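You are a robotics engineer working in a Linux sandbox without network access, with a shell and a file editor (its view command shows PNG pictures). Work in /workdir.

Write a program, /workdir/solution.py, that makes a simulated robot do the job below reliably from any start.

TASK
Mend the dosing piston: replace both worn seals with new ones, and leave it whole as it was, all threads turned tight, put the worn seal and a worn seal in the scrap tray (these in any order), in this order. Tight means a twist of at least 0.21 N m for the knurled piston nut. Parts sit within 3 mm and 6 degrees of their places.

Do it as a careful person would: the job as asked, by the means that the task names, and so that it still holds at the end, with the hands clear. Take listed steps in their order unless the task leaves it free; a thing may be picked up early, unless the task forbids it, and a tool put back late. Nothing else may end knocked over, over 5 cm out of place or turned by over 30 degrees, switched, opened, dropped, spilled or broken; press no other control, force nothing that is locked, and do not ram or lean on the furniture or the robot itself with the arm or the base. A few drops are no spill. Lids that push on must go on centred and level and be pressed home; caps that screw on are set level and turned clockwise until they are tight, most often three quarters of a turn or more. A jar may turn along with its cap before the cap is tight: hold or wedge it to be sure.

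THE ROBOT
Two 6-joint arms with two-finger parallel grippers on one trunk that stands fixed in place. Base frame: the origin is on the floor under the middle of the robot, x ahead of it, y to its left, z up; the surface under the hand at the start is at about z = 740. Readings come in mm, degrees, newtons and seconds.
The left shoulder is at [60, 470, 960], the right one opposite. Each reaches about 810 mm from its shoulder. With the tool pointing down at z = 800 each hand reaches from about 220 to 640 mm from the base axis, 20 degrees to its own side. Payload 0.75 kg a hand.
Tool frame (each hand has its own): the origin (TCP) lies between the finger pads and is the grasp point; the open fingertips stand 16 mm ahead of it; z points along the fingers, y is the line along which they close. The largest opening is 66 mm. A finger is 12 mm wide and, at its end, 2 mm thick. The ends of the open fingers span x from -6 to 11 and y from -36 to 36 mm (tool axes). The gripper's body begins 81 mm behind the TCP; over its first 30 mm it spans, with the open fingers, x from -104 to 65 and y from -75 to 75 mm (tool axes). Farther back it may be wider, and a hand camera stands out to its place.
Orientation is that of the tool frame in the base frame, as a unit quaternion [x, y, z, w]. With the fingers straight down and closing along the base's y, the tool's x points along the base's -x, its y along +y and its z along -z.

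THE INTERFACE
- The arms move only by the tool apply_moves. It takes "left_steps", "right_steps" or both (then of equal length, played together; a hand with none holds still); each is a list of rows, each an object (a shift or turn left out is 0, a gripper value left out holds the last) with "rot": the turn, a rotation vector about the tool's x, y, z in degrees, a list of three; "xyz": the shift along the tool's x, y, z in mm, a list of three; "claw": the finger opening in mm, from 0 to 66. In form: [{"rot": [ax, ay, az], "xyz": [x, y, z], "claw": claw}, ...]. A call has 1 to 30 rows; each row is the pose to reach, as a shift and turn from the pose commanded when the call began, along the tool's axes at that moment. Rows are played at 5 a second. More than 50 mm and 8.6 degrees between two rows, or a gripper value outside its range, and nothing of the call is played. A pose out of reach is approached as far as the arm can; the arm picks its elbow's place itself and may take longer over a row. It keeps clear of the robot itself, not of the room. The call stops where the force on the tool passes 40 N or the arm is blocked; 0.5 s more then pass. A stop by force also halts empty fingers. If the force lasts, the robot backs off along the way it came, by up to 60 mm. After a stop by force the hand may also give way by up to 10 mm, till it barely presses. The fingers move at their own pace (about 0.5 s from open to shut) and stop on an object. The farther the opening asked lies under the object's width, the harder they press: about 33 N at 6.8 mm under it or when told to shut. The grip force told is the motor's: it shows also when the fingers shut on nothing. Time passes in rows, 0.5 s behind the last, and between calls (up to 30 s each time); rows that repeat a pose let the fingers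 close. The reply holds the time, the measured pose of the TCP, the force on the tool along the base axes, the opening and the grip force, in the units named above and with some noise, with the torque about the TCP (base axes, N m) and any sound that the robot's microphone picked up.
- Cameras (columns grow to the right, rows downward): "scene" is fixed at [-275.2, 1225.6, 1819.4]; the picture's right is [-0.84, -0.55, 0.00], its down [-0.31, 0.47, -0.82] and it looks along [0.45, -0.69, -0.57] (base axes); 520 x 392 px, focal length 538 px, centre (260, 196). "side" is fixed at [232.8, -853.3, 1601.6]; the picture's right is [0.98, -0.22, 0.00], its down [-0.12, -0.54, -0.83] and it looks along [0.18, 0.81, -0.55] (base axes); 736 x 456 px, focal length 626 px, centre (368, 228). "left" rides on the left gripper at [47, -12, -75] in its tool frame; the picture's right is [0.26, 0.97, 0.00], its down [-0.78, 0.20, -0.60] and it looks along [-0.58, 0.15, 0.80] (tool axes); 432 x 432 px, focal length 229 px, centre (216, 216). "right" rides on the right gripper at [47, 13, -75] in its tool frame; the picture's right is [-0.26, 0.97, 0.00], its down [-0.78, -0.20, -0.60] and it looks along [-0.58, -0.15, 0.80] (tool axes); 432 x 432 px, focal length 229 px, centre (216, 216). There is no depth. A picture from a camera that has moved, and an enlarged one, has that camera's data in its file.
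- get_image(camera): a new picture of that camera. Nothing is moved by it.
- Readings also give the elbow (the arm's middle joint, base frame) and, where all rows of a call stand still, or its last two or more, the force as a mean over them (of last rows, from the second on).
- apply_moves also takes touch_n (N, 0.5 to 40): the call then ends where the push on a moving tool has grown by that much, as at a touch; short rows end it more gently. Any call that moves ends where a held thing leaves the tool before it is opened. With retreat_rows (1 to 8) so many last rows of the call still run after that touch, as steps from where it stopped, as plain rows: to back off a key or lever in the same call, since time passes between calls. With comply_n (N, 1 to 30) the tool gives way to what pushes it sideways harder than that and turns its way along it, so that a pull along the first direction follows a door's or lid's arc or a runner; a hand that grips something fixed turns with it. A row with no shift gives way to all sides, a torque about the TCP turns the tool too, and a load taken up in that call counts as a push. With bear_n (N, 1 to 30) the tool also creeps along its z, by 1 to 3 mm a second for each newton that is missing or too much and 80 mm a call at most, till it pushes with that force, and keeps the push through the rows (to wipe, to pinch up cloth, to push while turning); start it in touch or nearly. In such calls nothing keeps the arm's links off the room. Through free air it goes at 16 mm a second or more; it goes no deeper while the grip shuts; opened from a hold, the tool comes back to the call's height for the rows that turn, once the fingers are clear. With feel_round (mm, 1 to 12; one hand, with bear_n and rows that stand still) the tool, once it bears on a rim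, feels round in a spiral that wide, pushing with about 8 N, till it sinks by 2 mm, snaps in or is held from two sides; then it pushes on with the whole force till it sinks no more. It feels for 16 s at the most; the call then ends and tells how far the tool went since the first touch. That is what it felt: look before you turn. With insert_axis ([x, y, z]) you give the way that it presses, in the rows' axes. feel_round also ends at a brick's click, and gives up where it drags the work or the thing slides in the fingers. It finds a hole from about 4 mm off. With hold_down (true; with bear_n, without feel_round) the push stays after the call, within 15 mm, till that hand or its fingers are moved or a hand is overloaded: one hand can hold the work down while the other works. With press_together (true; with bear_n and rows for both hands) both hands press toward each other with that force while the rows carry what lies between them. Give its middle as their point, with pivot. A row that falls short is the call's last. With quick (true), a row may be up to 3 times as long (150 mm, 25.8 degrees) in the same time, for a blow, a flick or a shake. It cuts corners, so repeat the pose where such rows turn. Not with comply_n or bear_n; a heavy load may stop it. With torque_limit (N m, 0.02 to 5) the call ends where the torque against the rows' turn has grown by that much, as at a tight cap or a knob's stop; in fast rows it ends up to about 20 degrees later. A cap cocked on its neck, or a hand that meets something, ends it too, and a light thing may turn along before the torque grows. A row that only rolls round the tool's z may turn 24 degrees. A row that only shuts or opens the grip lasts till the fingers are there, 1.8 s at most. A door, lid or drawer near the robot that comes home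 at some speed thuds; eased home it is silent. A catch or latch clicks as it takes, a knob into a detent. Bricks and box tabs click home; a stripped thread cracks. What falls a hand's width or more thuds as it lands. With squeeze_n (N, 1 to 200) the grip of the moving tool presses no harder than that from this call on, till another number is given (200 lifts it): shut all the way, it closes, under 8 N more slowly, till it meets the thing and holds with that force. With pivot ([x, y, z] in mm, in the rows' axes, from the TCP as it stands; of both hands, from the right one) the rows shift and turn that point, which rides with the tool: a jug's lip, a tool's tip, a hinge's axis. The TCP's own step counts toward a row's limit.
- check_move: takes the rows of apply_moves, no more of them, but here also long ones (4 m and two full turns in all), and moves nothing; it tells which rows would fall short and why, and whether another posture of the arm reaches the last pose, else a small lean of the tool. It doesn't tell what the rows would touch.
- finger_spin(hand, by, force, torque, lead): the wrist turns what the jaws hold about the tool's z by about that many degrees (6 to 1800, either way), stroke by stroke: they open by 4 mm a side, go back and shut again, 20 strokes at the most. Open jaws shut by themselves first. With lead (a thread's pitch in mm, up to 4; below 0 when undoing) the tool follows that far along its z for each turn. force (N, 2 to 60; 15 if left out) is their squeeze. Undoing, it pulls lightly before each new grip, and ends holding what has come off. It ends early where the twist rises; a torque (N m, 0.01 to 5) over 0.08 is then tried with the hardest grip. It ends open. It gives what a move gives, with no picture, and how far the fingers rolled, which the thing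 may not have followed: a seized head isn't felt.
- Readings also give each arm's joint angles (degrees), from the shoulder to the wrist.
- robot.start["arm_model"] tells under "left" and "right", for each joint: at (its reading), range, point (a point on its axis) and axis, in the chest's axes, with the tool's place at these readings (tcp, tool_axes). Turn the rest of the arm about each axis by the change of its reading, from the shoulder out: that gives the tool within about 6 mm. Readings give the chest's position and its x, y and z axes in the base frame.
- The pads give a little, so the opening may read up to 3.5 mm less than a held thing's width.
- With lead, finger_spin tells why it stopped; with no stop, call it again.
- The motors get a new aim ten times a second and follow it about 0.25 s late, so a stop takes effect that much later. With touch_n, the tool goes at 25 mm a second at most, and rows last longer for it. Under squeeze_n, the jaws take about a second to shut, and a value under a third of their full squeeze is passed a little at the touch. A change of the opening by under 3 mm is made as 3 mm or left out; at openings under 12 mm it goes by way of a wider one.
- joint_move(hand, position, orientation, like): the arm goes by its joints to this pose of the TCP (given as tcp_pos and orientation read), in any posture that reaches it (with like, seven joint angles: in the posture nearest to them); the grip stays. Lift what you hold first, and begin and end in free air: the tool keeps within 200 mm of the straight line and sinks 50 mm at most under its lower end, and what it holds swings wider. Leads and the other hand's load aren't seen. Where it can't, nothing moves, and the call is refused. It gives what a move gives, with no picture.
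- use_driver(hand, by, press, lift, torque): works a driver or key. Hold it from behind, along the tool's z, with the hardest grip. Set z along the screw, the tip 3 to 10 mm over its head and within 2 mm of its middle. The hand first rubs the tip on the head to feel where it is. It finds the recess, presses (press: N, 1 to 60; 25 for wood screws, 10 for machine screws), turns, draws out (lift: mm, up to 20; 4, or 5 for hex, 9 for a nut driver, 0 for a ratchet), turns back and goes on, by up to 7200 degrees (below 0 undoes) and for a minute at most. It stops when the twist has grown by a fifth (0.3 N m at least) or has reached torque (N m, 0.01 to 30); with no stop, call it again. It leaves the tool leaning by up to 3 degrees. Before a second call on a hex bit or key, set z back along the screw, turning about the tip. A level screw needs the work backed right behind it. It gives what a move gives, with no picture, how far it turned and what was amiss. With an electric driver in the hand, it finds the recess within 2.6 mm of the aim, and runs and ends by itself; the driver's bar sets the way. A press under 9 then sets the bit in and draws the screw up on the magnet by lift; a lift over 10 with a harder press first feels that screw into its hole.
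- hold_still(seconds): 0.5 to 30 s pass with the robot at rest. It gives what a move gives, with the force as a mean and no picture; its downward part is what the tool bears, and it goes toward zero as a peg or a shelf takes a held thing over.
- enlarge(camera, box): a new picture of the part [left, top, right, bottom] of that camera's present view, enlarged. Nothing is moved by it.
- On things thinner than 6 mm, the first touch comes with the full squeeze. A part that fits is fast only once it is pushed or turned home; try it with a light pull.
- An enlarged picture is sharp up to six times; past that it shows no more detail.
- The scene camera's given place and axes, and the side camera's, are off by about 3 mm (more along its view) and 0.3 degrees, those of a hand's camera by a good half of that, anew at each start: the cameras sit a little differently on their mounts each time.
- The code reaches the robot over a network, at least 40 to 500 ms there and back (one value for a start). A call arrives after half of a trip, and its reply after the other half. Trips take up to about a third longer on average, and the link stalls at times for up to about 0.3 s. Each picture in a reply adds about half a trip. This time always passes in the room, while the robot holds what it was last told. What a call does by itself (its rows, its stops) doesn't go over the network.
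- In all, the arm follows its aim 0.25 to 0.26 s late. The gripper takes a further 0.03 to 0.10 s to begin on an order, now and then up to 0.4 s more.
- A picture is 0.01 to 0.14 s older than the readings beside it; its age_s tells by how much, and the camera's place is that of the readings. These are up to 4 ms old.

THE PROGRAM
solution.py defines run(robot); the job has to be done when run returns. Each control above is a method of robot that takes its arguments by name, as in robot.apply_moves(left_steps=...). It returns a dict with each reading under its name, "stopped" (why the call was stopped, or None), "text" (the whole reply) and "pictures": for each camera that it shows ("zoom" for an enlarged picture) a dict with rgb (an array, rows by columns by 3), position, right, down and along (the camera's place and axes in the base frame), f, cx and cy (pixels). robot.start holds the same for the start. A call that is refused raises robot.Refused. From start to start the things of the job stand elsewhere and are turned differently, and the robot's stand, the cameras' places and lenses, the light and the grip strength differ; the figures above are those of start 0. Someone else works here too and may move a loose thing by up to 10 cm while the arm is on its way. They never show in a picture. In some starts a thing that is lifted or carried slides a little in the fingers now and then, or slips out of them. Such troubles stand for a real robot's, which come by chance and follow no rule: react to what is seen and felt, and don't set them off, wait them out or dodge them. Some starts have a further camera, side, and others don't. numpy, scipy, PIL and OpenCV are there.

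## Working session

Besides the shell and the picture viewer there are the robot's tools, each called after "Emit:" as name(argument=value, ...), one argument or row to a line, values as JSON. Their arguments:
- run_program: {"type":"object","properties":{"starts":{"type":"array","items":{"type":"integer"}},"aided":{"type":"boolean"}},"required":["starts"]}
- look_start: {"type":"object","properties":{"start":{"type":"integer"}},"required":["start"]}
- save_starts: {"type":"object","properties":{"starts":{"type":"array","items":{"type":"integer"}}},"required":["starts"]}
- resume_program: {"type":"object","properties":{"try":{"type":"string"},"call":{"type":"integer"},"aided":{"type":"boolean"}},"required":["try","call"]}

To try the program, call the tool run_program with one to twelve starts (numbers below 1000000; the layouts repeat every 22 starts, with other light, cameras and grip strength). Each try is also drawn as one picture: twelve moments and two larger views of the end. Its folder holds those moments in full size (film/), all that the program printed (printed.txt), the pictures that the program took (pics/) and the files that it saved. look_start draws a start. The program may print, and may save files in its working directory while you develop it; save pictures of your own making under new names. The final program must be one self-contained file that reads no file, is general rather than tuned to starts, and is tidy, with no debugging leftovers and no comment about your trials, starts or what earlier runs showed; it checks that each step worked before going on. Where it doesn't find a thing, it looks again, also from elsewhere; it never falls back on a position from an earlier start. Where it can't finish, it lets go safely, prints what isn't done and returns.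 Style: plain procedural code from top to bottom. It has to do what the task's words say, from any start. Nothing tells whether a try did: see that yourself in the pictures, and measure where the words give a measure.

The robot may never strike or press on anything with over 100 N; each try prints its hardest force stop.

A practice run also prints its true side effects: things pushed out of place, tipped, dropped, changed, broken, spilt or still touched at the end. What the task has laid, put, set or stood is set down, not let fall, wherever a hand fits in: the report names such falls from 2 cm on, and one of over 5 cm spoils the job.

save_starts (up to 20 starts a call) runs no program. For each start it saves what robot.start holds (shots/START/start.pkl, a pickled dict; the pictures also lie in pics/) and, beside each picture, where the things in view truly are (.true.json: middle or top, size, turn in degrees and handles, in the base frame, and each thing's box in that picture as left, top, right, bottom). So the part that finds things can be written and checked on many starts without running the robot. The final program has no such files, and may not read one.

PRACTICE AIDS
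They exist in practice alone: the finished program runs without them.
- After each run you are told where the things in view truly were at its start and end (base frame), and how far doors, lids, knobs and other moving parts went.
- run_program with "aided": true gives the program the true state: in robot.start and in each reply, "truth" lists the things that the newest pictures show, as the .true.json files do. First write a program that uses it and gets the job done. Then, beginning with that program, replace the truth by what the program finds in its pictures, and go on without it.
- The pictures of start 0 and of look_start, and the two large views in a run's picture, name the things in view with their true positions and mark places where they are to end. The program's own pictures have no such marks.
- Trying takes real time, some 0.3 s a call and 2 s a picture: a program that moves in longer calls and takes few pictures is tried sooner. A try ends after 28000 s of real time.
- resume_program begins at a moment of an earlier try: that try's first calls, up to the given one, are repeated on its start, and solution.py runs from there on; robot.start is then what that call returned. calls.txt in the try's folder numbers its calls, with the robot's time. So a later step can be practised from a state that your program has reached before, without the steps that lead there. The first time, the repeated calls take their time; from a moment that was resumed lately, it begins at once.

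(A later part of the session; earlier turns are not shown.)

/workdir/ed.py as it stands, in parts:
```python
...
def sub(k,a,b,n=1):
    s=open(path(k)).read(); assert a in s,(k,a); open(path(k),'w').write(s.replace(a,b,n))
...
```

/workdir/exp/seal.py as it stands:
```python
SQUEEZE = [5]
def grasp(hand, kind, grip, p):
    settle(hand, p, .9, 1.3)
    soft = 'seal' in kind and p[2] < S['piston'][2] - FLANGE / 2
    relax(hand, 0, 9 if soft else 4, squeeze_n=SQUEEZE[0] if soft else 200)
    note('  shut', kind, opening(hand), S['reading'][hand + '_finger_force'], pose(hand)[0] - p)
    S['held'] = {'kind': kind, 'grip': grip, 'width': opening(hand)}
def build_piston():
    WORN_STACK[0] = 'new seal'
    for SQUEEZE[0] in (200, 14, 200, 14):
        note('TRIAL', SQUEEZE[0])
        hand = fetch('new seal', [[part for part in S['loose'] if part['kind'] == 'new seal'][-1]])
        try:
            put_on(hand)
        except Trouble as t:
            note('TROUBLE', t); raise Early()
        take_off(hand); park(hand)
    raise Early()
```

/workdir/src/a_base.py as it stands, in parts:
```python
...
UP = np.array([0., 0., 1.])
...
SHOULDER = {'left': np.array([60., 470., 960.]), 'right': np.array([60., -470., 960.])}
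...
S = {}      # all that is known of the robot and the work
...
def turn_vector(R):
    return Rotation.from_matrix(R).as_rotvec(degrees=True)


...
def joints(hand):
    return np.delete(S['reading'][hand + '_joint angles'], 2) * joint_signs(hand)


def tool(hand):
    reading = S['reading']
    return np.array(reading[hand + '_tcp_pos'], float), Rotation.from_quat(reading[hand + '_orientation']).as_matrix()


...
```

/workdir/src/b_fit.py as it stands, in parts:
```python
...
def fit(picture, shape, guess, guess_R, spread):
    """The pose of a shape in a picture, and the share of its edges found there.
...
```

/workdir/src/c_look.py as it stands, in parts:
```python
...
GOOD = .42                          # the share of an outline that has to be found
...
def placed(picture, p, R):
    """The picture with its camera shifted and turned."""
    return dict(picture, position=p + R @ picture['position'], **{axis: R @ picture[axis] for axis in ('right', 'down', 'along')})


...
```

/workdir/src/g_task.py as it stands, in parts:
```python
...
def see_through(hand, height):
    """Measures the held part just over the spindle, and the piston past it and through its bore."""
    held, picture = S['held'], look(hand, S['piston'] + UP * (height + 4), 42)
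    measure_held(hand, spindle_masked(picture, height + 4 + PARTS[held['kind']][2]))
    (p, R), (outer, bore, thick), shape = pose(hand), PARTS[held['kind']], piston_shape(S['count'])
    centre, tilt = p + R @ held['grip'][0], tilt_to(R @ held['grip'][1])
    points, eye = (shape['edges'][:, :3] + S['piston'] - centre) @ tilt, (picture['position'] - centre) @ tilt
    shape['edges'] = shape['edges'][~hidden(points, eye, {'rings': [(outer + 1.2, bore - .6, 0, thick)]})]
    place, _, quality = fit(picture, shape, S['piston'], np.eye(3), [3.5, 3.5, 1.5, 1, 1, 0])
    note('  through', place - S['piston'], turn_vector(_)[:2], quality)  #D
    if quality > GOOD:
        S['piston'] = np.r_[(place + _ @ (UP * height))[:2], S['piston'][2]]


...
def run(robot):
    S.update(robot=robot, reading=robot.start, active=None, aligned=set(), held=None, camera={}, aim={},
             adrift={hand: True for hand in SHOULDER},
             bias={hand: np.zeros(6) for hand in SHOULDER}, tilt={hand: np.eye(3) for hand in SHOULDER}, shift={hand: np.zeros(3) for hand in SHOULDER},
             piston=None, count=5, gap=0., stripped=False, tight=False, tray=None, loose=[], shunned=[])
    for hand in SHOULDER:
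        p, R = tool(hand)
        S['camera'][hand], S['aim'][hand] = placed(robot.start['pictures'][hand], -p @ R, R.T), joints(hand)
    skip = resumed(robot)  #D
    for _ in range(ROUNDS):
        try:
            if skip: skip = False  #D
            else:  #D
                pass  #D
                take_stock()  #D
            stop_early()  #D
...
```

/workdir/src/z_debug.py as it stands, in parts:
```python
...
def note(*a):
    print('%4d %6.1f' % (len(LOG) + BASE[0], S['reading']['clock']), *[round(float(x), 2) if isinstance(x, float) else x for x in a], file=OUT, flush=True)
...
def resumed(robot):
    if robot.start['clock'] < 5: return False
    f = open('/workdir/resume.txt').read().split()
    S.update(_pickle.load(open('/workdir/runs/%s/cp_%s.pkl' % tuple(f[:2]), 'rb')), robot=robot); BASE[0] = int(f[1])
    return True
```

```bash
cd /workdir; cat src/c_look.py src/e_plan.py
```

```text
# ---------------------------------------------------------------- the shapes, and measuring them

# Outer radius, bore radius and height.
PARTS = {'new seal': (25, 12.3, 11), 'worn seal': (25, 12.5, 11), 'guide ring': (24.5, 12.4, 16),
         'follower plate': (23, 5.4, 11), 'nut': (15, 5.3, 16)}
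WORN_STACK = ['worn seal', 'guide ring', 'worn seal', 'follower plate', 'nut']
NEW_STACK = ['new seal', 'guide ring', 'new seal', 'follower plate', 'nut']
FLANGE = 75.                        # the height of the piston's flange over the table; the others count from the flange
SEATS = (0, 11, 27, 38, 49, 65)
SLEEVE, STUD = 37.2, 61.4
TRAY_HALF, TRAY_RIM, TRAY_FLOOR = np.array([70., 50.]), 28., 4.
PITCH, STROKE = 1.5, 150            # the nut's thread, and how far the wrist rolls to either side
TIGHT, TIGHT_ENOUGH = .35, .28      # N m: the twist that is aimed at, and the least if the fingers slip before it
FREE = 2.5                          # a part that follows a light pull this far is free
ROUNDS = 12                         # how often the job is taken up again after a trouble
GOOD = .42                          # the share of an outline that has to be found


def turned_shape(circles, rings):
    return {'circles': circles, 'rings': rings, 'edges': np.vstack([circle(*c) for c in circles])}


def part_shape(kind, z=0.):
    outer, bore, height = PARTS[kind]
    rim = 1. if 'seal' in kind else .6
    circles = [(radius, z + h) for radius in (outer, bore) for h in (rim, height - rim)]
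    rings = [(outer, bore, z + rim, z + height - rim)]
    if 'seal' not in kind:
        circles += [(outer - rim, z + height), (bore + rim, z + height)]
        rings += [(outer - rim, bore + rim, z, z + height)]
    return turned_shape(circles, rings)


def stack():
    return NEW_STACK if S['stripped'] else WORN_STACK


def piston_shape(count, nut_gap=0.):
    """The piston with this many parts on it."""
    circles = [(23, 0), (23, -8), (12, 33.3), (10.5, SLEEVE), (4.9, 59.8), (4.15, STUD)]
    rings = [(23, 0, -8, 0)] + [(radius, 0, 0, z) for radius, z in circles[2:]]
    for kind, seat in zip(NEW_STACK[:count], SEATS):
        part = part_shape(kind, seat + nut_gap * (kind == 'nut'))
        circles, rings = circles + part['circles'], rings + part['rings']
    return turned_shape(circles, rings)


def tray_shape():
    (x, y), z = TRAY_HALF, TRAY_RIM - 1.5
    return {'edges': np.vstack([line(*ends) for side in (-1, 1) for ends in (([10 - x, side * y, z], [x - 10, side * y, z]),
                                                                            ([side * x, 10 - y, z], [side * x, y - 10, z]))])}


def finger_corners(width, side):
    """The corners of one finger in the tool's frame, from its tip backward."""
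    return np.array([[x, side * (width / 2 + y), z]
                     for z, xs, ys in ((14.7, (-1.2, 8.9), (-.1, .4)), (-16.3, (-12, 14.6), (2.8, 15.6)), (-55, (-29, 29), (4, 26)))
                     for x in xs for y in ys])


def fingertip_shape(hand):
    edges = []
    for side in (-1, 1):
        corners = finger_corners(opening(hand), side)
        pairs = [(0, 2), (0, 4), (3, 7)] + [(2, 6)] * ((side == 1) == (hand == 'left'))
        edges += [line(corners[a], corners[b]) for a, b in pairs]
    return {'edges': np.vstack(edges)}


def placed(picture, p, R):
    """The picture with its camera shifted and turned."""
    return dict(picture, position=p + R @ picture['position'], **{axis: R @ picture[axis] for axis in ('right', 'down', 'along')})


def masked(picture, points):
    """The picture with the convex outline of these points marked as hidden."""
    mask = picture.get('mask', np.zeros(picture['rgb'].shape[:2], np.uint8)).copy()
    hull = cv2.convexHull(project(picture, points).clip(-9999, 9999).round().astype(np.int32))
    cv2.fillConvexPoly(mask, hull, 1)
    cv2.polylines(mask, [hull], True, 1, 5)
    return dict(picture, mask=mask)


def snapshot(hand, point=None, half=45.):
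    """A picture of the hand's camera, enlarged round a point if one is given. Its camera is in the tool's frame."""
    camera = S['camera'][hand]
    if point is None:
        picture = call('get_image', camera=hand)['pictures'][hand]
    else:
        view, size = placed(camera, *pose(hand)), camera['rgb'].shape[0]
        radius = np.clip(half * view['f'] / max((point - view['position']) @ view['along'], 1), size / 12, size / 2)
        centre = np.clip(project(view, point), radius, size - radius)
        picture = call('enlarge', camera=hand, box=np.r_[centre - radius, centre + radius].round().astype(int).tolist())['pictures']['zoom']
    picture['n'] = len(LOG)  #D
    return dict(picture, **{key: camera[key] for key in ('position', 'right', 'down', 'along')})


def look(hand, point=None, half=45.):
    """The same in the room's frame, with the fingers masked."""
    picture = snapshot(hand, point, half)
    for side in (-1, 1):
        corners = finger_corners(opening(hand), side)
        picture = masked(masked(picture, corners[:8]), corners[4:])
    return placed(picture, *pose(hand))


def align_camera(hand):
    """Corrects the camera's place on the hand by where it sees the fingertips."""
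    found = []
    for width in (34, 50, WIDEST):
        relax(hand, width, 3)
        p, R = pose(hand)
        shift, _, quality = fit(snapshot(hand, p + R @ [0, 0, 3], 50), fingertip_shape(hand), np.zeros(3), np.eye(3), [5, 5, 5, .4, .4, .4])
        note('  fingers', opening(hand), shift, quality)  #D
        found += [shift] * (quality > .6)
    if found:
        S['camera'][hand]['position'] -= np.median(found, 0)
    S['aligned'].add(hand)


def measure(hand, picture, shape, guess, spread, doubt=4.):
    """The place of a thing that stands level, or None. The tilt that it seems to have is the hand's, and is noted."""
    place, R, quality = fit(picture, shape, guess, np.eye(3), [spread] * 2 + [min(spread, 10)] + [doubt] * 2 + [0])
    if quality < GOOD or tilt_angle(R) > doubt + 2:
        note('  measure failed', place - guess, turn_vector(R)[:2], quality)  #D
        return None
    p, back = pose(hand)[0], tilt_to(R[:, 2]).T
    axes = arm_axes(hand, p)
    S['tilt'][hand] = axes.T @ back @ axes @ S['tilt'][hand]
    note('  measure', p + back @ (place - p) - guess, turn_vector(R)[:2], quality, turn_vector(S['tilt'][hand]))  #D
    return p + back @ (place - p)


def measure_held(hand, picture):
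    """Finds how the part lies in the fingers. Gives the picture with the part masked."""
    held, (p, R) = S['held'], pose(hand)
    shape, (middle, axis) = part_shape(held['kind']), held['grip']
    for spread in ([4, 4, 4, 8, 8, 0], [10, 10, 10, 25, 25, 0]):
        place, tilt, quality = fit(picture, shape, p + R @ middle, tilt_to(R @ axis), spread)
        note('  held', (place - p) @ R, (place - p) @ R - middle, np.degrees(tilt[:, 2] @ R)[:2], quality)  #D
        if quality > GOOD:
            held['grip'] = ((place - p) @ R, tilt[:, 2] @ R)
            return masked(picture, shape['edges'][:, :3] @ tilt.T + place)
    raise Trouble('the %s is not seen in the fingers' % held['kind'])


def without_held(hand, picture):
    """The picture with the held part masked, and a margin round it."""
    if not S['held']:
        return picture
    (p, R), (middle, axis), (outer, _, height) = pose(hand), S['held']['grip'], PARTS[S['held']['kind']]
    outline = np.vstack([circle(outer + 2, z)[:, :3] for z in (-2, height + 2)])
    return masked(picture, outline @ tilt_to(R @ axis).T + p + R @ middle)


def see_part(hand, part, spread):
    place = measure(hand, look(hand, part['place'] + UP * 8, 35 + spread), part_shape(part['kind']), part['place'], spread)
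    if place is None:
        raise Trouble('the %s is not where it was' % part['kind'])
    part['place'] = place


def stack_in(hand, picture):
    """How many parts the picture shows on the piston, and how far the nut stands above its seat."""
    states = [(count, 0.) for count in range(6)] + [(5, gap) for gap in (2., 4., 6., 8., 10.)]
    spread = [5, 5, 4, 4, 4, 0]
    qualities = [fit(picture, piston_shape(*state), S['piston'], np.eye(3), spread)[2] for state in states]
    note('  stack', np.array(qualities))  #D
    return states[np.argmax(qualities)] if max(qualities) > GOOD else (S['count'], S['gap'])


# ---------------------------------------------------------------- reach and room

CRUISE, LOOKOUT = 922., 1035.       # heights at which the hand clears the piston, and the leaflet too
HOVER = 55.
SLIGHT_LEANS, ALL_LEANS = range(-8, 15, 2), range(-28, 45, 2)


def box_points(xs, ys, zs):
    return np.stack(np.meshgrid(*[np.linspace(a, b, int((b - a) / 12) + 2) for a, b in (xs, ys, zs)]), -1).reshape(-1, 3)


@functools.cache
def hand_points(hand, width):
    """Points all over the gripper, in the tool's frame: rail, its plate, camera, bracket, motor, wrist and fingers."""
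    camera = (-27, -2) if hand == 'left' else (2, 27)
    points = [box_points(*box) for box in (
        ((-20, 20), (-75, 75), (-100, -76)), ((-30, 30), (-50, 50), (-100, -92)), ((20, 66), camera, (-93, -71)),
        ((-110, -30), (-25, 25), (-137, -96)), ((-25, 25), (-19, 19), (-135, -100)), ((-30, 30), (-30, 30), (-200, -135)))]
    for side in (-1, 1):
        corners = finger_corners(width, side)
        points += [np.linspace(corners[k], corners[k + 4], 8) for k in range(8)] + [corners[8:] * [.7, 1, 1.25]]
    return np.vstack(points)


def clearance(points, target):
    """The least distance from these points to the robot's platform, the table and the things on it, but for one at the target."""
    height = points[:, 2] - (S['piston'][2] - FLANGE)
    posts = [(55, 8), (39, 37), (25, FLANGE + SEATS[min(S['count'], 4)]), (12, FLANGE + SLEEVE), (15 if S['count'] == 5 else 5, FLANGE + SEATS[5])]
    posts = [(S['piston'], radius, top) for radius, top in posts]
    posts += [(part['place'], PARTS[part['kind']][0], 17) for part in S['loose'] if length((part['place'] - target)[:2]) > 15]
    gaps = [np.maximum(length(points[:, :2] - place[:2]) - radius, height - top) for place, radius, top in posts]
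    gaps.append(np.where(length((points - target)[:, :2]) > 60, height, np.inf))
    centre, axes = S['tray']
    gaps.append(np.maximum(np.abs((np.abs((points - centre) @ axes[:, :2]) - TRAY_HALF + 1.5).max(1)) - 1.5, height - TRAY_RIM))
    foot, axes, half = S['leaflet']
    behind, sideways = ((points - foot) @ axes[:, :2]).T
    gaps.append(np.max([.3 * height - behind, np.abs(sideways) - half, height - 270], 0))
    gaps.append(np.maximum(points[:, 0] - 182, np.abs(height - 73) - 22))
    return np.min(gaps)


def grip_for(kind, lean=0., side=0):
    """Where a part's base and its axis lie in the tool's frame when it is taken with this lean: across it, or by its wall on one side."""
    (outer, bore, height), sine, cosine = PARTS[kind], np.sin(np.radians(lean)), np.cos(np.radians(lean))
    axis, pad = np.array([-sine, 0, -cosine]), np.array([1 if kind == 'nut' else 3.5, side * (outer + bore) / 2, 11.5])
    return pad - axis * (2.5 + .32 * height + 3 * abs(sine)) + abs(side) * 6 * sine * np.array([cosine, 0, -sine]), axis


def by_wall(grip):
    return abs(grip[0][1]) > 12


def lean_of(grip):
    return np.degrees(np.arccos(min(1, -grip[1][2])))


def holding_pose(hand, place, grip, yaw):
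    """The pose in which a part that is held with this grip stands level at this place."""
    R = upright(hand, place, yaw)
    R = tilt_to(R @ grip[1]).T @ R
    return place - R @ grip[0], R


def wide_for(kind, grip, place):
    """The opening of the fingers before and after this grip on a part at this place."""
    return 33 if by_wall(grip) else min(56 if in_tray(place) else WIDEST, 2 * PARTS[kind][0] + 20)


def best_way(hand, kind, place, grips):
    """The easiest way to take or leave a part at this place, with its cost, which is endless if there is no room or reach."""
    ways = [(3 * lean_of(grip) + 90 * by_wall(grip) + .15 * abs(yaw), grip, yaw) for grip in grips for yaw in range(-150, 151, 10)]
    best = {'cost': np.inf}
    for cost, grip, yaw in sorted(ways, key=lambda way: way[0]):
        if cost >= best['cost']:
            break
        p, R = holding_pose(hand, place, grip, yaw)
        if length(p - HAND * R[:, 2] - SHOULDER[hand]) > 640 or any(posture(hand, p + up * UP, R, 4) is None for up in (-5, 30)):
            continue
        body = hand_points(hand, wide_for(kind, grip, place))
        room = clearance(body @ R.T + p, place)
        for up in (HOVER / 2, HOVER, 2 * HOVER) if room > 3 else ():
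            above, turned = within_reach(hand, p + up * UP, R)
            room = min(room, clearance(body @ turned.T + above, place))
        cost += 10 * max(0, 20 - room) + 15 * max(0, 8 - room)
        if room > 3 and cost < best['cost']:
            best = {'cost': cost, 'hand': hand, 'place': place, 'grip': grip, 'yaw': yaw, 'room': room}
    return best


def cheapest(ways):
    return min([{'cost': np.inf}] + list(ways), key=lambda way: way['cost'])


def piston_grips(kind):
    """The grips with which the working hand can put this part on the piston."""
    hand, top = S['worker'], S['piston'] + UP * (STUD + 5)
    grips = [grip_for(kind, lean) for lean in SLIGHT_LEANS]
    grips = [grip for grip in grips if posture(hand, *holding_pose(hand, top, grip, 0), 1) is not None] or grips[-1:]
    return {hand: [min(grips, key=lean_of)] if kind == 'nut' else grips}


def tray_spots():
    """The free ends of the tray, and its middle."""
    centre, axes = S['tray']
    spots = []
    for along in (-28, 28, 0):
        spot = centre + axes @ [along, 0, TRAY_FLOOR]
        nearest = min([np.inf] + [length((part['place'] - spot)[:2]) for part in S['loose'] if in_tray(part['place'])])
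        if not 10 < nearest < 50:
            spots.append((spot + UP * 11 * (nearest <= 10), 300 * (along == 0 or nearest <= 10)))
    return spots


def tray_way(hand, grips):
    ways = [(best_way(hand, 'worn seal', spot, grips), extra) for spot, extra in tray_spots()]
    return cheapest(dict(way, cost=way['cost'] + extra) for way, extra in ways)


def tray_grips():
    """The grips with which each hand can lay a worn seal in the tray about as well as can be."""
    grips = [grip_for('worn seal', lean) for lean in ALL_LEANS[::2]]
    costs = {hand: [tray_way(hand, [grip])['cost'] for grip in grips] for hand in SHOULDER}
    limit = min(min(row) for row in costs.values()) + 70
    return {hand: [grip for grip, cost in zip(grips, costs[hand]) if cost < limit] for hand in SHOULDER}


def all_grips(kind):
    sides = (0, -1, 1) if PARTS[kind][1] > 10 else (0,)
    return dict.fromkeys(SHOULDER, [grip_for(kind, lean, side) for side in sides for lean in ALL_LEANS])


def next_grips(kind):
    return tray_grips() if kind == 'worn seal' else piston_grips(kind)


def taking_way(kind, place, grips):
    """The easiest way to take a part with one of the grips that are listed for each hand."""
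    ways = [best_way(hand, kind, place, grips[hand]) for hand in grips]
    return cheapest(dict(way, cost=way['cost'] + 60 * (way.get('hand') != S['active'])) for way in ways)


def parking_way(hand, kind, grip, grips):
    """The way to a free spot of the table where this grip can leave a part, and one of those grips can take it again."""
    spots, room = S['spots']
    for part in S['loose']:
        room = np.minimum(room, length(spots[:, :2] - part['place'][:2]) - PARTS[part['kind']][0])
    for place in S['shunned']:
        room = np.minimum(room, length(spots[:, :2] - place[:2]))
    away = length(spots[:, :2] - S['piston'][:2])
    reach = np.max([length(spots[:, :2] - SHOULDER[arm][:2]) for arm in (hand, min(grips, key=lambda arm: -len(grips[arm])))], 0)
    costs = 6 * np.maximum(0, 55 - room) + 2 * np.maximum(0, 125 - away) + np.maximum(0, reach - 560) + .15 * away
    best, count, S['count'] = {'cost': np.inf}, S['count'], len(NEW_STACK)
    for score, spot in peaks(spots, np.where((room > 36) & (away > 85), 1000 - costs, 0), 40, 18):
        if 1000 - score + 3 * lean_of(grip) < best['cost']:
            way = best_way(hand, kind, spot, [grip])
            if 1000 - score + way['cost'] < best['cost']:
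                again = min(1000, cheapest(best_way(arm, kind, spot, grips[arm]) for arm in grips)['cost'])
                best = cheapest([best, dict(way, cost=1000 - score + way['cost'] + again)])
    S['count'] = count
    return best
```

```bash
cd /workdir; cat src/b_fit.py src/d_spot.py
```

```text
# ---------------------------------------------------------------- fitting outlines to pictures

def project(picture, points):
    d = np.asarray(points, float) - picture['position']
    depth = np.maximum(d @ picture['along'], 1.)
    return np.stack([picture['cx'] - .5 + picture['f'] * (d @ picture['right']) / depth,
                     picture['cy'] - .5 + picture['f'] * (d @ picture['down']) / depth], -1)


def inside(picture, pixels, border=3):
    return (pixels > border).all(-1) & (pixels < np.array(picture['rgb'].shape[1::-1]) - border - 1).all(-1)


def sample(image, pixels):
    pixels = pixels.astype(np.float32)
    return cv2.remap(image, pixels[..., 0], pixels[..., 1], cv2.INTER_LINEAR, borderMode=cv2.BORDER_REPLICATE)


def log_image(picture, blur=.8):
    return cv2.GaussianBlur(np.log(picture['rgb'].astype(np.float32) + 25), (0, 0), blur)


def colour_dot(a, b):
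    """Product of two colour differences, in which hue counts for more than brightness."""
    grey = a.mean(-1) * b.mean(-1)
    return grey + 3 * ((a * b).sum(-1) - 3 * grey)


def edge_field(image, blur):
    """For each pixel, the doubled direction of the edge there, with a length near 1 on clear edges."""
    gx, gy = cv2.Sobel(image, -1, 1, 0) * blur / 8, cv2.Sobel(image, -1, 0, 1) * blur / 8
    xx, xy, yy = colour_dot(gx, gx), colour_dot(gx, gy), colour_dot(gy, gy)
    return np.dstack([xx - yy, 2 * xy]) / (xx + yy + .03 ** 2)[..., None]


def circle(radius, z):
    """Edge points, each with its direction."""
    a = np.linspace(0, 2 * np.pi, int(max(36, 3.5 * radius)), endpoint=False)
    return np.c_[radius * np.cos(a), radius * np.sin(a), np.full(len(a), z), -np.sin(a), np.cos(a), 0 * a]


def line(start, end, step=2.5):
    way = np.subtract(end, start)
    count = int(length(way) / step) + 1
    return np.c_[start + np.outer(np.arange(count) + .5, way) / count, np.tile(way / length(way), (count, 1))]


def hidden(points, eye, shape):
    """Which points the shape's own rings and boxes hide from the eye."""
    sight = eye - points
    sight = np.where(np.abs(sight) < 1e-9, 1e-9, sight)
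    covered = np.zeros(len(points), bool)
    for outer, inner, low, high in shape.get('rings', ()):
        first, last = np.sort(np.clip((np.array([[low], [high]]) - points[:, 2]) / sight[:, 2], 0, 1), 0)
        nearest = np.clip(-(points[:, :2] * sight[:, :2]).sum(1) / (sight[:, :2] ** 2).sum(1), first, last)
        radii = length(points[:, :2] + np.array([first, last, nearest])[..., None] * sight[:, :2])
        covered |= (last > first + 1e-4) & (radii[2] < outer - .05) & (radii[:2].max(0) > inner + .05)
    for low, high in shape.get('boxes', ()):
        a, b = (np.add(low, .05) - points) / sight, (np.subtract(high, .05) - points) / sight
        covered |= np.maximum(np.minimum(a, b).max(1), 0) < np.minimum(np.maximum(a, b).min(1), 1)
    return covered


def in_sight(picture, points):
    """Which points lie within the picture and are not behind the hand or what it holds."""
    pixels = project(picture, points)
    seen = inside(picture, pixels)
    if 'mask' in picture:
        column, row = pixels[seen].round().astype(int).T
        seen[seen] = picture['mask'][row, column] == 0
    return seen


def visible_edges(picture, shape, place, R):
    """The edge points that the picture can show, with their pixels and the normals of the edges there."""
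    edges = shape['edges']
    edges = edges[~hidden(edges[:, :3], (picture['position'] - place) @ R, shape) & in_sight(picture, edges[:, :3] @ R.T + place)]
    pixels = project(picture, edges[:, :3] @ R.T + place)
    along = project(picture, (edges[:, :3] + .1 * edges[:, 3:]) @ R.T + place) - pixels
    return edges[:, :3], pixels, np.c_[along[:, 1], -along[:, 0]] / (length(along)[:, None] + 1e-9)


def nearest_edges(image, pixels, normals, reach):
    """Looks across each edge point for the picture's own edge. Gives its offset and how clear it is."""
    steps = np.arange(-reach - 1, reach + 1.01, .5)
    across = pixels[:, None] + steps[:, None] * normals[:, None]
    profile = sum(sample(image, across + k * normals[:, None, ::-1] * [-1, 1]) for k in range(-2, 3)) / 5
    change = profile[:, 2:] - profile[:, :-2]
    slope, steps = np.sqrt(np.maximum(colour_dot(change, change), 0)), steps[1:-1]
    peaks = np.zeros_like(slope)
    peaks[:, 1:-1] = slope[:, 1:-1] * (slope[:, 1:-1] >= slope[:, 2:]) * (slope[:, 1:-1] > slope[:, :-2])
    best = np.argmax(peaks / (peaks + .12) * np.exp(-.5 * (steps / (.6 * reach)) ** 2), 1).clip(1, len(steps) - 2)
    rows = np.arange(len(best))
    before, top, after = (slope[rows, best + k] for k in (-1, 0, 1))
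    offset = steps[best] + .25 * np.clip((before - after) / np.minimum(before - 2 * top + after, -1e-6), -1, 1)
    return offset, peaks[rows, best] ** 2 / (peaks[rows, best] ** 2 + .035 ** 2)


def rough_poses(picture, shape, place, R, spread):
    """Tries many poses round a guess, ever more finely, and gives the few whose outline fits best."""
    points, _, normals = visible_edges(picture, shape, place, R)
    if len(points) < 12:
        return []
    every = len(points) // 150 + 1
    points, (nx, ny) = points[::every], normals[::every].T
    scale = picture['f'] / ((place - picture['position']) @ picture['along'])
    dice, changes = np.random.default_rng(0), np.zeros((1, 6))
    for share, blur, keep in ((1, max(.8, max(spread[:3]) / 12), 60), (.3, .6, 30), (.12, .35, 15), (.05, .2, 4)):
        blur = max(1., blur * scale)
        changes = np.vstack([changes, dice.choice(changes, 3000) + dice.uniform(-share, share, (3000, 6)) * spread])
        tried = points @ (turn(changes[:, 3:]) @ R).transpose(0, 2, 1) + place + changes[:, None, :3]
        field = sample(edge_field(log_image(picture, blur), blur), project(picture, tried))
        changes = changes[np.argsort(-(field[..., 0] * (nx ** 2 - ny ** 2) + field[..., 1] * 2 * nx * ny).mean(1))[:keep]]
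    return [(place + change[:3], turn(change[3:]) @ R) for change in changes]


def fit(picture, shape, guess, guess_R, spread):
    """The pose of a shape in a picture, and the share of its edges found there.

    spread tells how far the pose may be from the guess: three shifts and three turns."""
    spread, image, best = np.array(spread, float), log_image(picture), (guess, guess_R, 0.)
    stiffness = 1 / (spread / 2 + 1e-3) ** 2
    for place, R in rough_poses(picture, shape, guess, guess_R, spread):
        for reach in (4, 3, 2.5, 2.5):
            points, pixels, normals = visible_edges(picture, shape, place, R)
            if len(points) < 12:
                break
            offset, clear = nearest_edges(image, pixels, normals, reach)
            found = pixels + offset[:, None] * normals
            for _ in range(4):
                arms = points @ R.T
                pixels = project(picture, arms + place)
                miss = ((found - pixels) * normals).sum(1)
                rates = np.stack([((project(picture, arms + place + .01 * unit) - pixels) * normals).sum(1) * 100 for unit in np.eye(3)], 1)
                rates = np.c_[rates, np.radians(np.cross(arms, rates))]
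                weighted = rates.T * clear / (1 + (miss / (.22 * reach)) ** 2) / 4
                change = np.linalg.solve(weighted @ rates + np.diag(stiffness),
                                         weighted @ miss + np.r_[guess - place, turn_vector(guess_R @ R.T)] * stiffness)
                place, R = place + change[:3], turn(change[3:]) @ R
        else:
            best = max(best, (place, R, float(np.mean(clear * np.exp(-.5 * miss ** 2)))), key=lambda result: result[2])
    note_fit(picture, shape, guess, guess_R, spread, best)  #D
    return best


# ---------------------------------------------------------------- spotting things in wide pictures

CELL, MAP_HALF = 2., 330.       # the map of the table round the piston


def grid_points(centre, half, step, z):
    """Points over a square of the table. Rows run along x, columns along y."""
    line_of = np.arange(-half, half + .1, step)
    return np.stack(np.meshgrid(centre[0] + line_of, centre[1] + line_of, [z], indexing='ij'), -1)[:, :, 0]


def peaks(points, score, count, apart):
    """The best few points that lie apart from each other, each with its score."""
    found, score = [], score.copy()
    while len(found) < count and score.max(initial=0) > 0:
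        found.append((score.max(), points[score.argmax()]))
        score[length(points - found[-1][1]) < apart] = 0
    return found


def piston_candidates(picture):
    """Places where the picture shows the piston's colours in their order: block, seal, ring, seal, plate and nut."""
    teal, brown, white, steel, brass = (60, 85, 85), (115, 75, 50), (200, 198, 190), (165, 165, 165), (175, 145, 70)
    bands = [(25, -68, 0, teal), (25, -56, 0, teal), (25, -44, 0, teal), (25, 5.5, 0, brown), (24.5, 19, 0, white), (25, 32.5, 0, brown),
             (19, 49, 1, steel), (15, 57, 0, brass), (10, 65, 1, brass)]
    a = np.radians(np.arange(0, 360, 36))
    rays = np.c_[np.cos(a), np.sin(a), 0 * a]
    spots = np.vstack([radius * rays + z * UP for radius, z, _, _ in bands])
    normals = np.vstack([rays * (1 - flat) + UP * flat for _, _, flat, _ in bands])
    colours = np.log(np.repeat([band[3] for band in bands], len(a), 0) + 25.)
    places = grid_points([450, 0], 480, 4, TABLE + FLANGE).reshape(-1, 3)
    places = places[(places[:, 0] > 220) & (places[:, 0] < 720) & in_sight(picture, places)]
    if not len(places):
        return []
    sight = picture['position'] - places
    weights = np.maximum(sight / length(sight)[:, None] @ normals.T - .15, 0)
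    weights /= weights.sum(1, keepdims=True)
    seen = sample(log_image(picture), project(picture, places[:, None] + spots))
    seen, model = (c - (c * weights[..., None]).sum(1, keepdims=True) for c in (seen, colours[None]))
    both, seen, model = ((colour_dot(c, d) * weights).sum(1) for c, d in ((seen, model), (seen, seen), (model, model)))
    return peaks(places, 2 * both / (seen + model), 3, 60)


def has_colour(rgb, kind):
    red, green, blue = np.moveaxis(rgb.astype(float) + 8, -1, 0)
    if kind == 'new seal':
        return blue > 1.3 * red
    if kind == 'worn seal':
        return (red > 1.25 * green) & (red < 2 * green)
    if kind == 'tray':
        return red > 1.45 * green + .5 * np.abs(green - blue)
    if kind == 'nut':
        return ((green > 1.25 * blue) | (green > 200)) & (red < 1.5 * green)
    return (blue > .78 * red) & (blue < 1.3 * red)


def face_share(picture, kind, places):
    """How much of a part's top face has its colour, for a part at each of these places."""
    outer, bore, height = PARTS[kind]
    face = circle((outer + bore) / 2, height)[::3, :3]
    return has_colour(sample(picture['rgb'], project(picture, places[:, None] + face)), kind).mean(1)


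def ring_scores(picture, kind, places):
    """How well a part that lies flat at each of these places would fit the picture."""
    outer, bore, height = PARTS[kind]
    outline, field = np.vstack([circle(outer, height - 1)[::2], circle(bore, height - 1)[::2]]), edge_field(log_image(picture, 1.2), 1.2)
    score, seen = np.zeros(len(places)), np.flatnonzero(in_sight(picture, places + UP * height))
    for first in range(0, len(seen), 20000):
        some = seen[first:first + 20000]
        some = some[face_share(picture, kind, places[some]) > .6]
        if len(some):
            pixels = project(picture, places[some, None] + outline[:, :3])
            along = project(picture, places[some, None] + outline[:, :3] + outline[:, 3:]) - pixels
            (tx, ty), edges = np.moveaxis(along / length(along)[..., None], -1, 0), sample(field, pixels)
            score[some] = (edges[..., 0] * (ty ** 2 - tx ** 2) - edges[..., 1] * 2 * tx * ty).mean(1)
    return score


def map_cells(height=0.):
    return grid_points(S['piston'], MAP_HALF, CELL, S['piston'][2] - FLANGE + height)


def top_views(pictures, cells):
    """The colour of each cell in each picture, and whether the picture shows it."""
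    colours = [sample(cv2.GaussianBlur(picture['rgb'], (0, 0), .7), project(picture, cells)) for picture in pictures]
    seen = [in_sight(picture, cells) & (length(cells - picture['position']) < 1.6 * (picture['position'][2] - TABLE)) for picture in pictures]
    return np.array(colours), np.array(seen)


def table_cells(pictures):
    """The cells that show bare table, by the commonest colour round the piston, and those that show white paper."""
    cells = map_cells()
    colours, seen = top_views(pictures, cells)
    near, logs = seen & (length(cells[..., :2] - S['piston'][:2]) < 150), np.log(colours + 25.)
    if not near.any():
        raise Trouble('the table is not seen')
    light, hue = logs.mean(-1), logs - logs.mean(-1, keepdims=True)
    light, hue = light - np.median(light[near]), hue - np.median(hue[near], 0)
    bare = (seen & (length(hue) < .11) & (light > -.6)).any(0).astype(np.uint8)
    bare = cv2.morphologyEx(cv2.medianBlur(bare, 3), cv2.MORPH_OPEN, np.ones((5, 5), np.uint8))
    _, patches, sizes, _ = cv2.connectedComponentsWithStats(bare)
    bare = (bare > 0) & (sizes[patches, cv2.CC_STAT_AREA] > 800)
    return bare, ~bare & (seen & (hue[..., 0] - hue[..., 1] > -.17) & (hue[..., 2] > .08) & (light > -.3)).any(0)


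def leaflet_in(bare, paper):
    """The foot of the leaflet behind the piston: its middle, its axes and half its width."""
    border = map_cells()[paper & (cv2.dilate(bare.astype(np.uint8), np.ones((5, 5), np.uint8)) > 0)] - S['piston']
    best = (0, S['piston'] + [MAP_HALF, 0, 0], np.eye(3), MAP_HALF)
    for angle in range(-65, 66):
        axes = turn([0, 0, angle])
        back, sideways = (border @ axes[:, :2]).T
        for depth in range(70, 260, 3):
            along = sideways[np.abs(back - depth) < 3.5]
            if len(along) > max(best[0], 60):
                low, high = min(along.min(), -150), max(along.max(), 120)
                best = (len(along), S['piston'] + axes @ [depth - 2, (low + high) / 2, 0], axes, (high - low) / 2 + 15)
    note('  leaflet', best[0], best[1] - S['piston'], turn_vector(best[2])[2], best[3])  #D
    return best[1:]


def tray_in(pictures):
    """The middle and the axes of the red tray, or None."""
    cells = map_cells(TRAY_RIM - 3)
    colours, seen = top_views(pictures, cells)
    votes = (np.where(has_colour(colours, 'tray'), 1, -.7) * seen).sum(0) / np.maximum(seen.sum(0), 1)
    patch, best = grid_points([0, 0], 90, CELL, 0), (.4, None)
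    for angle in range(0, 180, 2):
        axes = turn([0, 0, angle])
        shape = (np.abs(patch @ axes[:, :2]) < TRAY_HALF).all(-1)
        cover = cv2.filter2D(votes.astype(np.float32), -1, (shape / shape.sum()).astype(np.float32), borderType=cv2.BORDER_CONSTANT)
        if cover.max() > best[0]:
            best = (cover.max(), (cells[cover > cover.max() - .003].mean(0) - UP * (TRAY_RIM - 3), axes))
    note('  tray', best[0], best[1] and best[1][0], best[1] and turn_vector(best[1][1])[2])  #D
    return best[1]


def in_tray(places):
    centre, axes = S['tray']
    return (np.abs((places - centre) @ axes[:, :2]) < TRAY_HALF - 18).all(-1)


def parts_in(pictures, bare, kinds):
    """These parts, as far as the pictures show them on the table or in the tray."""
    places, off_table = map_cells().reshape(-1, 3), cv2.distanceTransform((~bare).astype(np.uint8), cv2.DIST_L2, 5).ravel() * CELL
    off_table[in_tray(places)], places[in_tray(places), 2] = 0, places[0, 2] + TRAY_FLOOR
    likely = (off_table < 55) & (length(places[:, :2] - S['piston'][:2]) > 38)
    places, off_table, parts, kinds = places[likely], off_table[likely], [], list(kinds)
    scores = {kind: np.max([ring_scores(picture, kind, places) for picture in pictures], 0) - .2 * (off_table > PARTS[kind][0] + 8)
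              for kind in set(kinds)}
    while kinds and max(scores[kind].max() for kind in kinds) > .5:
        kind = max(kinds, key=lambda kind: scores[kind].max())
        parts.append({'kind': kind, 'place': places[scores[kind].argmax()], 'quality': scores[kind].max()})
        note('  spotted', *parts[-1].values())  #D
        kinds.remove(kind)
        for score in scores.values():
            score[length(places - parts[-1]['place']) < 22] = 0
    return parts


def free_spots(bare):
    """Spots of the table, and how far each is from anything but the loose parts."""
    cells = map_cells()
    for part in S['loose']:
        if not in_tray(part['place']):
            bare = bare | (length(cells[..., :2] - part['place'][:2]) < PARTS[part['kind']][0] + 12)
    room = cv2.distanceTransform(np.pad(bare, 1).astype(np.uint8), cv2.DIST_L2, 5)[1:-1, 1:-1] * CELL
    return cells[::3, ::3].reshape(-1, 3), room[::3, ::3].ravel()
```

```bash
cd /workdir; cat > final.py <<'EOF'
import re,ast,sys
names=['a_base','b_fit','c_look','d_spot','e_plan','f_move','g_task']
out=[]
for n in names:
    for l in open('src/%s.py'%n).read().split('\n')[:-1]:
        if l.rstrip().endswith('#D'): continue
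        if l.startswith('#F'): l='  '+l[2:]
        out.append(l)
s='\n'.join(out)+'\n'
t=ast.parse(s)
# undefined / unused names
import builtins
defined=set(dir(builtins)); used=set()
for n in ast.walk(t):
    if isinstance(n,(ast.FunctionDef,ast.ClassDef)): defined.add(n.name)
    elif isinstance(n,ast.Name):
        (used if isinstance(n.ctx,ast.Load) else defined).add(n.id)
    elif isinstance(n,ast.arg): defined.add(n.arg)
    elif isinstance(n,(ast.Import,ast.ImportFrom)):
        for a in n.names: defined.add(a.asname or a.name)
    elif isinstance(n,ast.ExceptHandler) and n.name: defined.add(n.name)
print('undefined',used-defined,'unused',defined-used-set(dir(builtins)))
for f in ast.walk(t):
    if isinstance(f,ast.FunctionDef):
        st={n.id for n in ast.walk(f) if isinstance(n,ast.Name) and isinstance(n.ctx,ast.Store)}|{a.arg for a in f.args.args}
        ld={n.id for n in ast.walk(f) if isinstance(n,ast.Name) and isinstance(n.ctx,ast.Load)}
        if st-ld-{'_'}: print('  unused in',f.name,st-ld-{'_'})
open('solution.py','w').write(s); print(len(out),'lines, longest',max(map(len,out)))
EOF
python3 - <<'EOF'
from ed import *
sub('G',"""    for hand in SHOULDER:
        p, R = tool(hand)
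        S['camera'][hand], S['aim'][hand] = placed(robot.start['pictures'][hand], -p @ R, R.T), joints(hand)
    skip = resumed(robot)  #D
""","""    skip = resumed(robot)  #D
    for hand in SHOULDER:
        if skip: break  #D
        p, R = tool(hand)
        S['camera'][hand], S['aim'][hand] = placed(robot.start['pictures'][hand], -p @ R, R.T), joints(hand)
""")
sub('G',"""    place, _, quality = fit(picture, shape, S['piston'], np.eye(3), [3.5, 3.5, 1.5, 1, 1, 0])
    note('  through', place - S['piston'], turn_vector(_)[:2], quality)  #D
    if quality > GOOD:
        S['piston'] = np.r_[(place + _ @ (UP * height))[:2], S['piston'][2]]""","""    place, tilt, quality = fit(picture, shape, S['piston'], np.eye(3), [3.5, 3.5, 1.5, 1, 1, 0])
    note('  through', place - S['piston'], turn_vector(tilt)[:2], quality)  #D
    if quality > GOOD:
        S['piston'] = np.r_[(place + tilt[:, 2] * height)[:2], S['piston'][2]]""")
EOF
python3 final.py; tail -25 solution.py; ./build.sh src/a_base.py src/b_fit.py src/c_look.py src/d_spot.py src/e_plan.py src/f_move.py src/g_task.py src/z_debug.py exp/seal.py; grep -n "CHECKPOINT" runs/024_start21/log.txt | head
```

```text
undefined set() unused {'_', 'run'}
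  unused in stack_in {'hand'}
  unused in find_piston {'score'}
1437 lines, longest 152
                step(S['active'])
        except Trouble as trouble:
            print('Trouble in letting go: %s.' % trouble)


def run(robot):
    S.update(robot=robot, reading=robot.start, active=None, aligned=set(), held=None, camera={}, aim={},
             adrift={hand: True for hand in SHOULDER},
             bias={hand: np.zeros(6) for hand in SHOULDER}, tilt={hand: np.eye(3) for hand in SHOULDER}, shift={hand: np.zeros(3) for hand in SHOULDER},
             piston=None, count=5, gap=0., stripped=False, tight=False, tray=None, loose=[], shunned=[])
    for hand in SHOULDER:
        p, R = tool(hand)
        S['camera'][hand], S['aim'][hand] = placed(robot.start['pictures'][hand], -p @ R, R.T), joints(hand)
    for _ in range(ROUNDS):
        try:
            take_stock()
            if not undone():
                break
            strip_piston()
            build_piston()
            scrap_seals()
        except Trouble as trouble:
            print('Trouble: %s. Taking stock again.' % trouble)
    let_go()
    print('Not done: %s.' % ', '.join(undone()) if undone() else 'The piston is mended and the worn seals are in the scrap tray.')
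14:  21   42.7 CHECKPOINT strip 5
59:  98  189.9 CHECKPOINT strip 4
66: 117  218.5 CHECKPOINT strip 3
73: 133  247.6 CHECKPOINT strip 2
80: 151  278.1 CHECKPOINT strip 1
87: 167  310.1 CHECKPOINT strip 0
90: 171  316.6 CHECKPOINT build 0
130: 220  420.6 CHECKPOINT build 0
269: 386  819.2 CHECKPOINT build 0
310: 434  920.7 CHECKPOINT build 0
```

Emit:
resume_program(
  try="024_start21",
  call=171,
  aided=true,
)

```text
start 21: the program ran to its end; ended at 394 s after 47 calls; force stops 0; side effects: none; picture: runs/026_start21/film.png
truly, at the start (base frame, mm): new seal middle [465.0, 128.0, 745.0], turned 179.0 degrees; guide ring middle [392.0, 163.0, 834.0], turned -90.0 degrees; new seal middle [454.0, 54.0, 745.0], turned 116.0 degrees; follower plate middle [392.0, 163.0, 858.0], turned -90.0 degrees; knurled piston nut middle [392.0, 163.0, 872.0], turned -90.0 degrees; worn seal middle [392.0, 163.0, 820.0], turned -90.0 degrees; worn seal middle [392.0, 163.0, 847.0], turned -90.0 degrees; scrap top [391.0, 302.0, 744.0], turned -91.0 degrees; white spares box left front ear middle [280.0, -115.0, 741.0], turned to -0.0 degrees (shut 90.0, open 0.0); white spares box left side middle [372.0, -115.0, 741.0], turned to -0.0 degrees (shut 90.0, open 0.0); white spares box left back ear middle [464.0, -116.0, 741.0], turned to 0.0 degrees (shut 90.0, open 0.0); white spares box front wall middle [280.0, -222.0, 741.0], turned to -0.0 degrees (shut 90.0, open 0.0); white spares box wall top middle [251.0, -222.0, 741.0], turned to -0.0 degrees (shut 90.0, open 0.0); white spares box inner wall middle [223.0, -222.0, 741.0], turned to -0.0 degrees (shut 90.0, open 0.0); white spares box middle [372.0, -222.0, 741.0], turned -90.0 degrees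; white spares box back wall middle [465.0, -222.0, 741.0], turned to -0.0 degrees (shut 90.0, open 0.0)
truly, at the end (base frame, mm): new seal middle [465.0, 128.0, 745.0], turned 179.0 degrees; new seal middle [428.0, 43.0, 745.0], turned -140.0 degrees; follower plate middle [277.0, 112.0, 745.0], turned -106.0 degrees; knurled piston nut middle [357.0, 43.0, 748.0], turned -28.0 degrees; worn seal middle [258.0, 339.0, 745.0], turned -31.0 degrees; worn seal middle [285.0, -5.0, 745.0], turned -112.0 degrees; scrap top [391.0, 302.0, 744.0], turned -91.0 degrees; coil plug middle [327.0, 443.0, 754.0], turned -90.0 degrees; coil plug middle [327.0, 503.0, 754.0], turned -90.0 degrees; bronze silencer middle [404.0, 467.0, 770.0], turned -90.0 degrees; seal tin middle [272.0, -433.0, 750.0], turned -78.0 degrees; bronze silencer middle [404.0, 537.0, 770.0], turned -90.0 degrees; coil plug middle [327.0, 563.0, 754.0], turned -90.0 degrees; pressure gauge middle [460.0, 467.0, 778.0], turned -90.0 degrees; fuse carton middle [362.0, -437.0, 750.0], turned -96.0 degrees; stem elbow middle [460.0, 531.0, 765.0], turned -90.0 degrees
truly, parts that move: white spares box left front ear turns from 90 (shut) to 0 (open) degrees: -0 at the start, -0 to -0 on the way, -0 at the end; white spares box left side turns from 90 (shut) to 0 (open) degrees: -0 at the start, -0 to -0 on the way, -0 at the end; white spares box left back ear turns from 90 (shut) to 0 (open) degrees: 0 at the start, 0 to 0 on the way, 0 at the end; white spares box front wall turns from 90 (shut) to 0 (open) degrees: -0 at the start, -0 to -0 on the way, -0 at the end; white spares box wall top turns from 90 (shut) to 0 (open) degrees: -0 at the start, -0 to -0 on the way, -0 at the end; white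 spares box inner wall turns from 90 (shut) to 0 (open) degrees: -0 at the start, -0 to -0 on the way, -0 at the end; white spares box back wall turns from 90 (shut) to 0 (open) degrees: -0 at the start, -0 to -0 on the way, -0 at the end; white spares box left lid wing turns from 90 (shut) to 0 (open) degrees: 0 at the start, 0 to 0 on the way, 0 at the end
Not done: building the piston up with new seals, tightening the nut, laying both worn seals in the scrap tray.
```

```bash
cd /workdir; cut -c1-170 runs/026_start21/log.txt
```

```text
 171  316.6 TRIAL 200
 171  316.6 PICK new seal left [453.  57. 742.] cost 1 lean 0 yaw -10 room 20
 174  321.1   measure [ 1.39 -2.   -0.62] [-0.31  0.19] 0.82 [0.03 0.17 3.82]
 176  323.8   measure [ 0.52 -0.63  0.83] [0.25 0.03] 0.87 [-0.12 -0.03  3.82]
 183  332.9    settled 6 [0.47 0.12 0.27]
 184  335.5   shut new seal 39.8 30.8 [ 0.07 -0.08  0.67]
 188  340.9   held [ 3.37  0.41 19.38] [-0.13  0.41  1.86] [0.08 3.77] 0.35
 188  340.9   held [-2.57  0.66 28.61] [-6.07  0.66 11.09] [11.09  7.41] 0.47
 188  340.9   measure [ 0.1  -0.34  0.18] [-0.06  0.09] 0.77 [-0.21  0.05  3.82]
 191  346.4   held [ 1.44 -0.71 24.23] [ 4.01 -1.37 -4.37] [15.41  5.35] 0.42
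 191  346.4   through [-0.19 -0.77  0.21] [-0.06  0.1 ] 0.59
 197  354.7    settled 5 [-0.19 -0.28  0.46]
 198  356.4    crept -13.16 -9.2
 199  358.1    crept -13.16 -12.7
 199  358.1   entered [ 1.51 -1.38 -8.24]
 202  362.7   held [ 3.38 -0.29 22.1 ] [ 1.94  0.42 -2.14] [13.27  3.67] 0.54
 202  362.7   seated [ 0.99  0.   23.84] [-7.8, 7.2, 32.2]
 202  362.7 TROUBLE the new seal does not go home
 203  365.1    crept 10 0.1
 204  366.8    crept 10 1.5
 205  368.5    crept 10 12.6
 207  371.1 PARK new seal left [429.  43. 742.] cost 78 lean -13 yaw 90 room 20
 209  375.2   spot [np.float64(0.0), np.float64(0.0), np.float64(0.0), np.float64(0.09), np.float64(0.0)]
 213  383.7   down [0.52 0.81 3.62]
 218  394.3 END real 45 s, cpu 3 s
```

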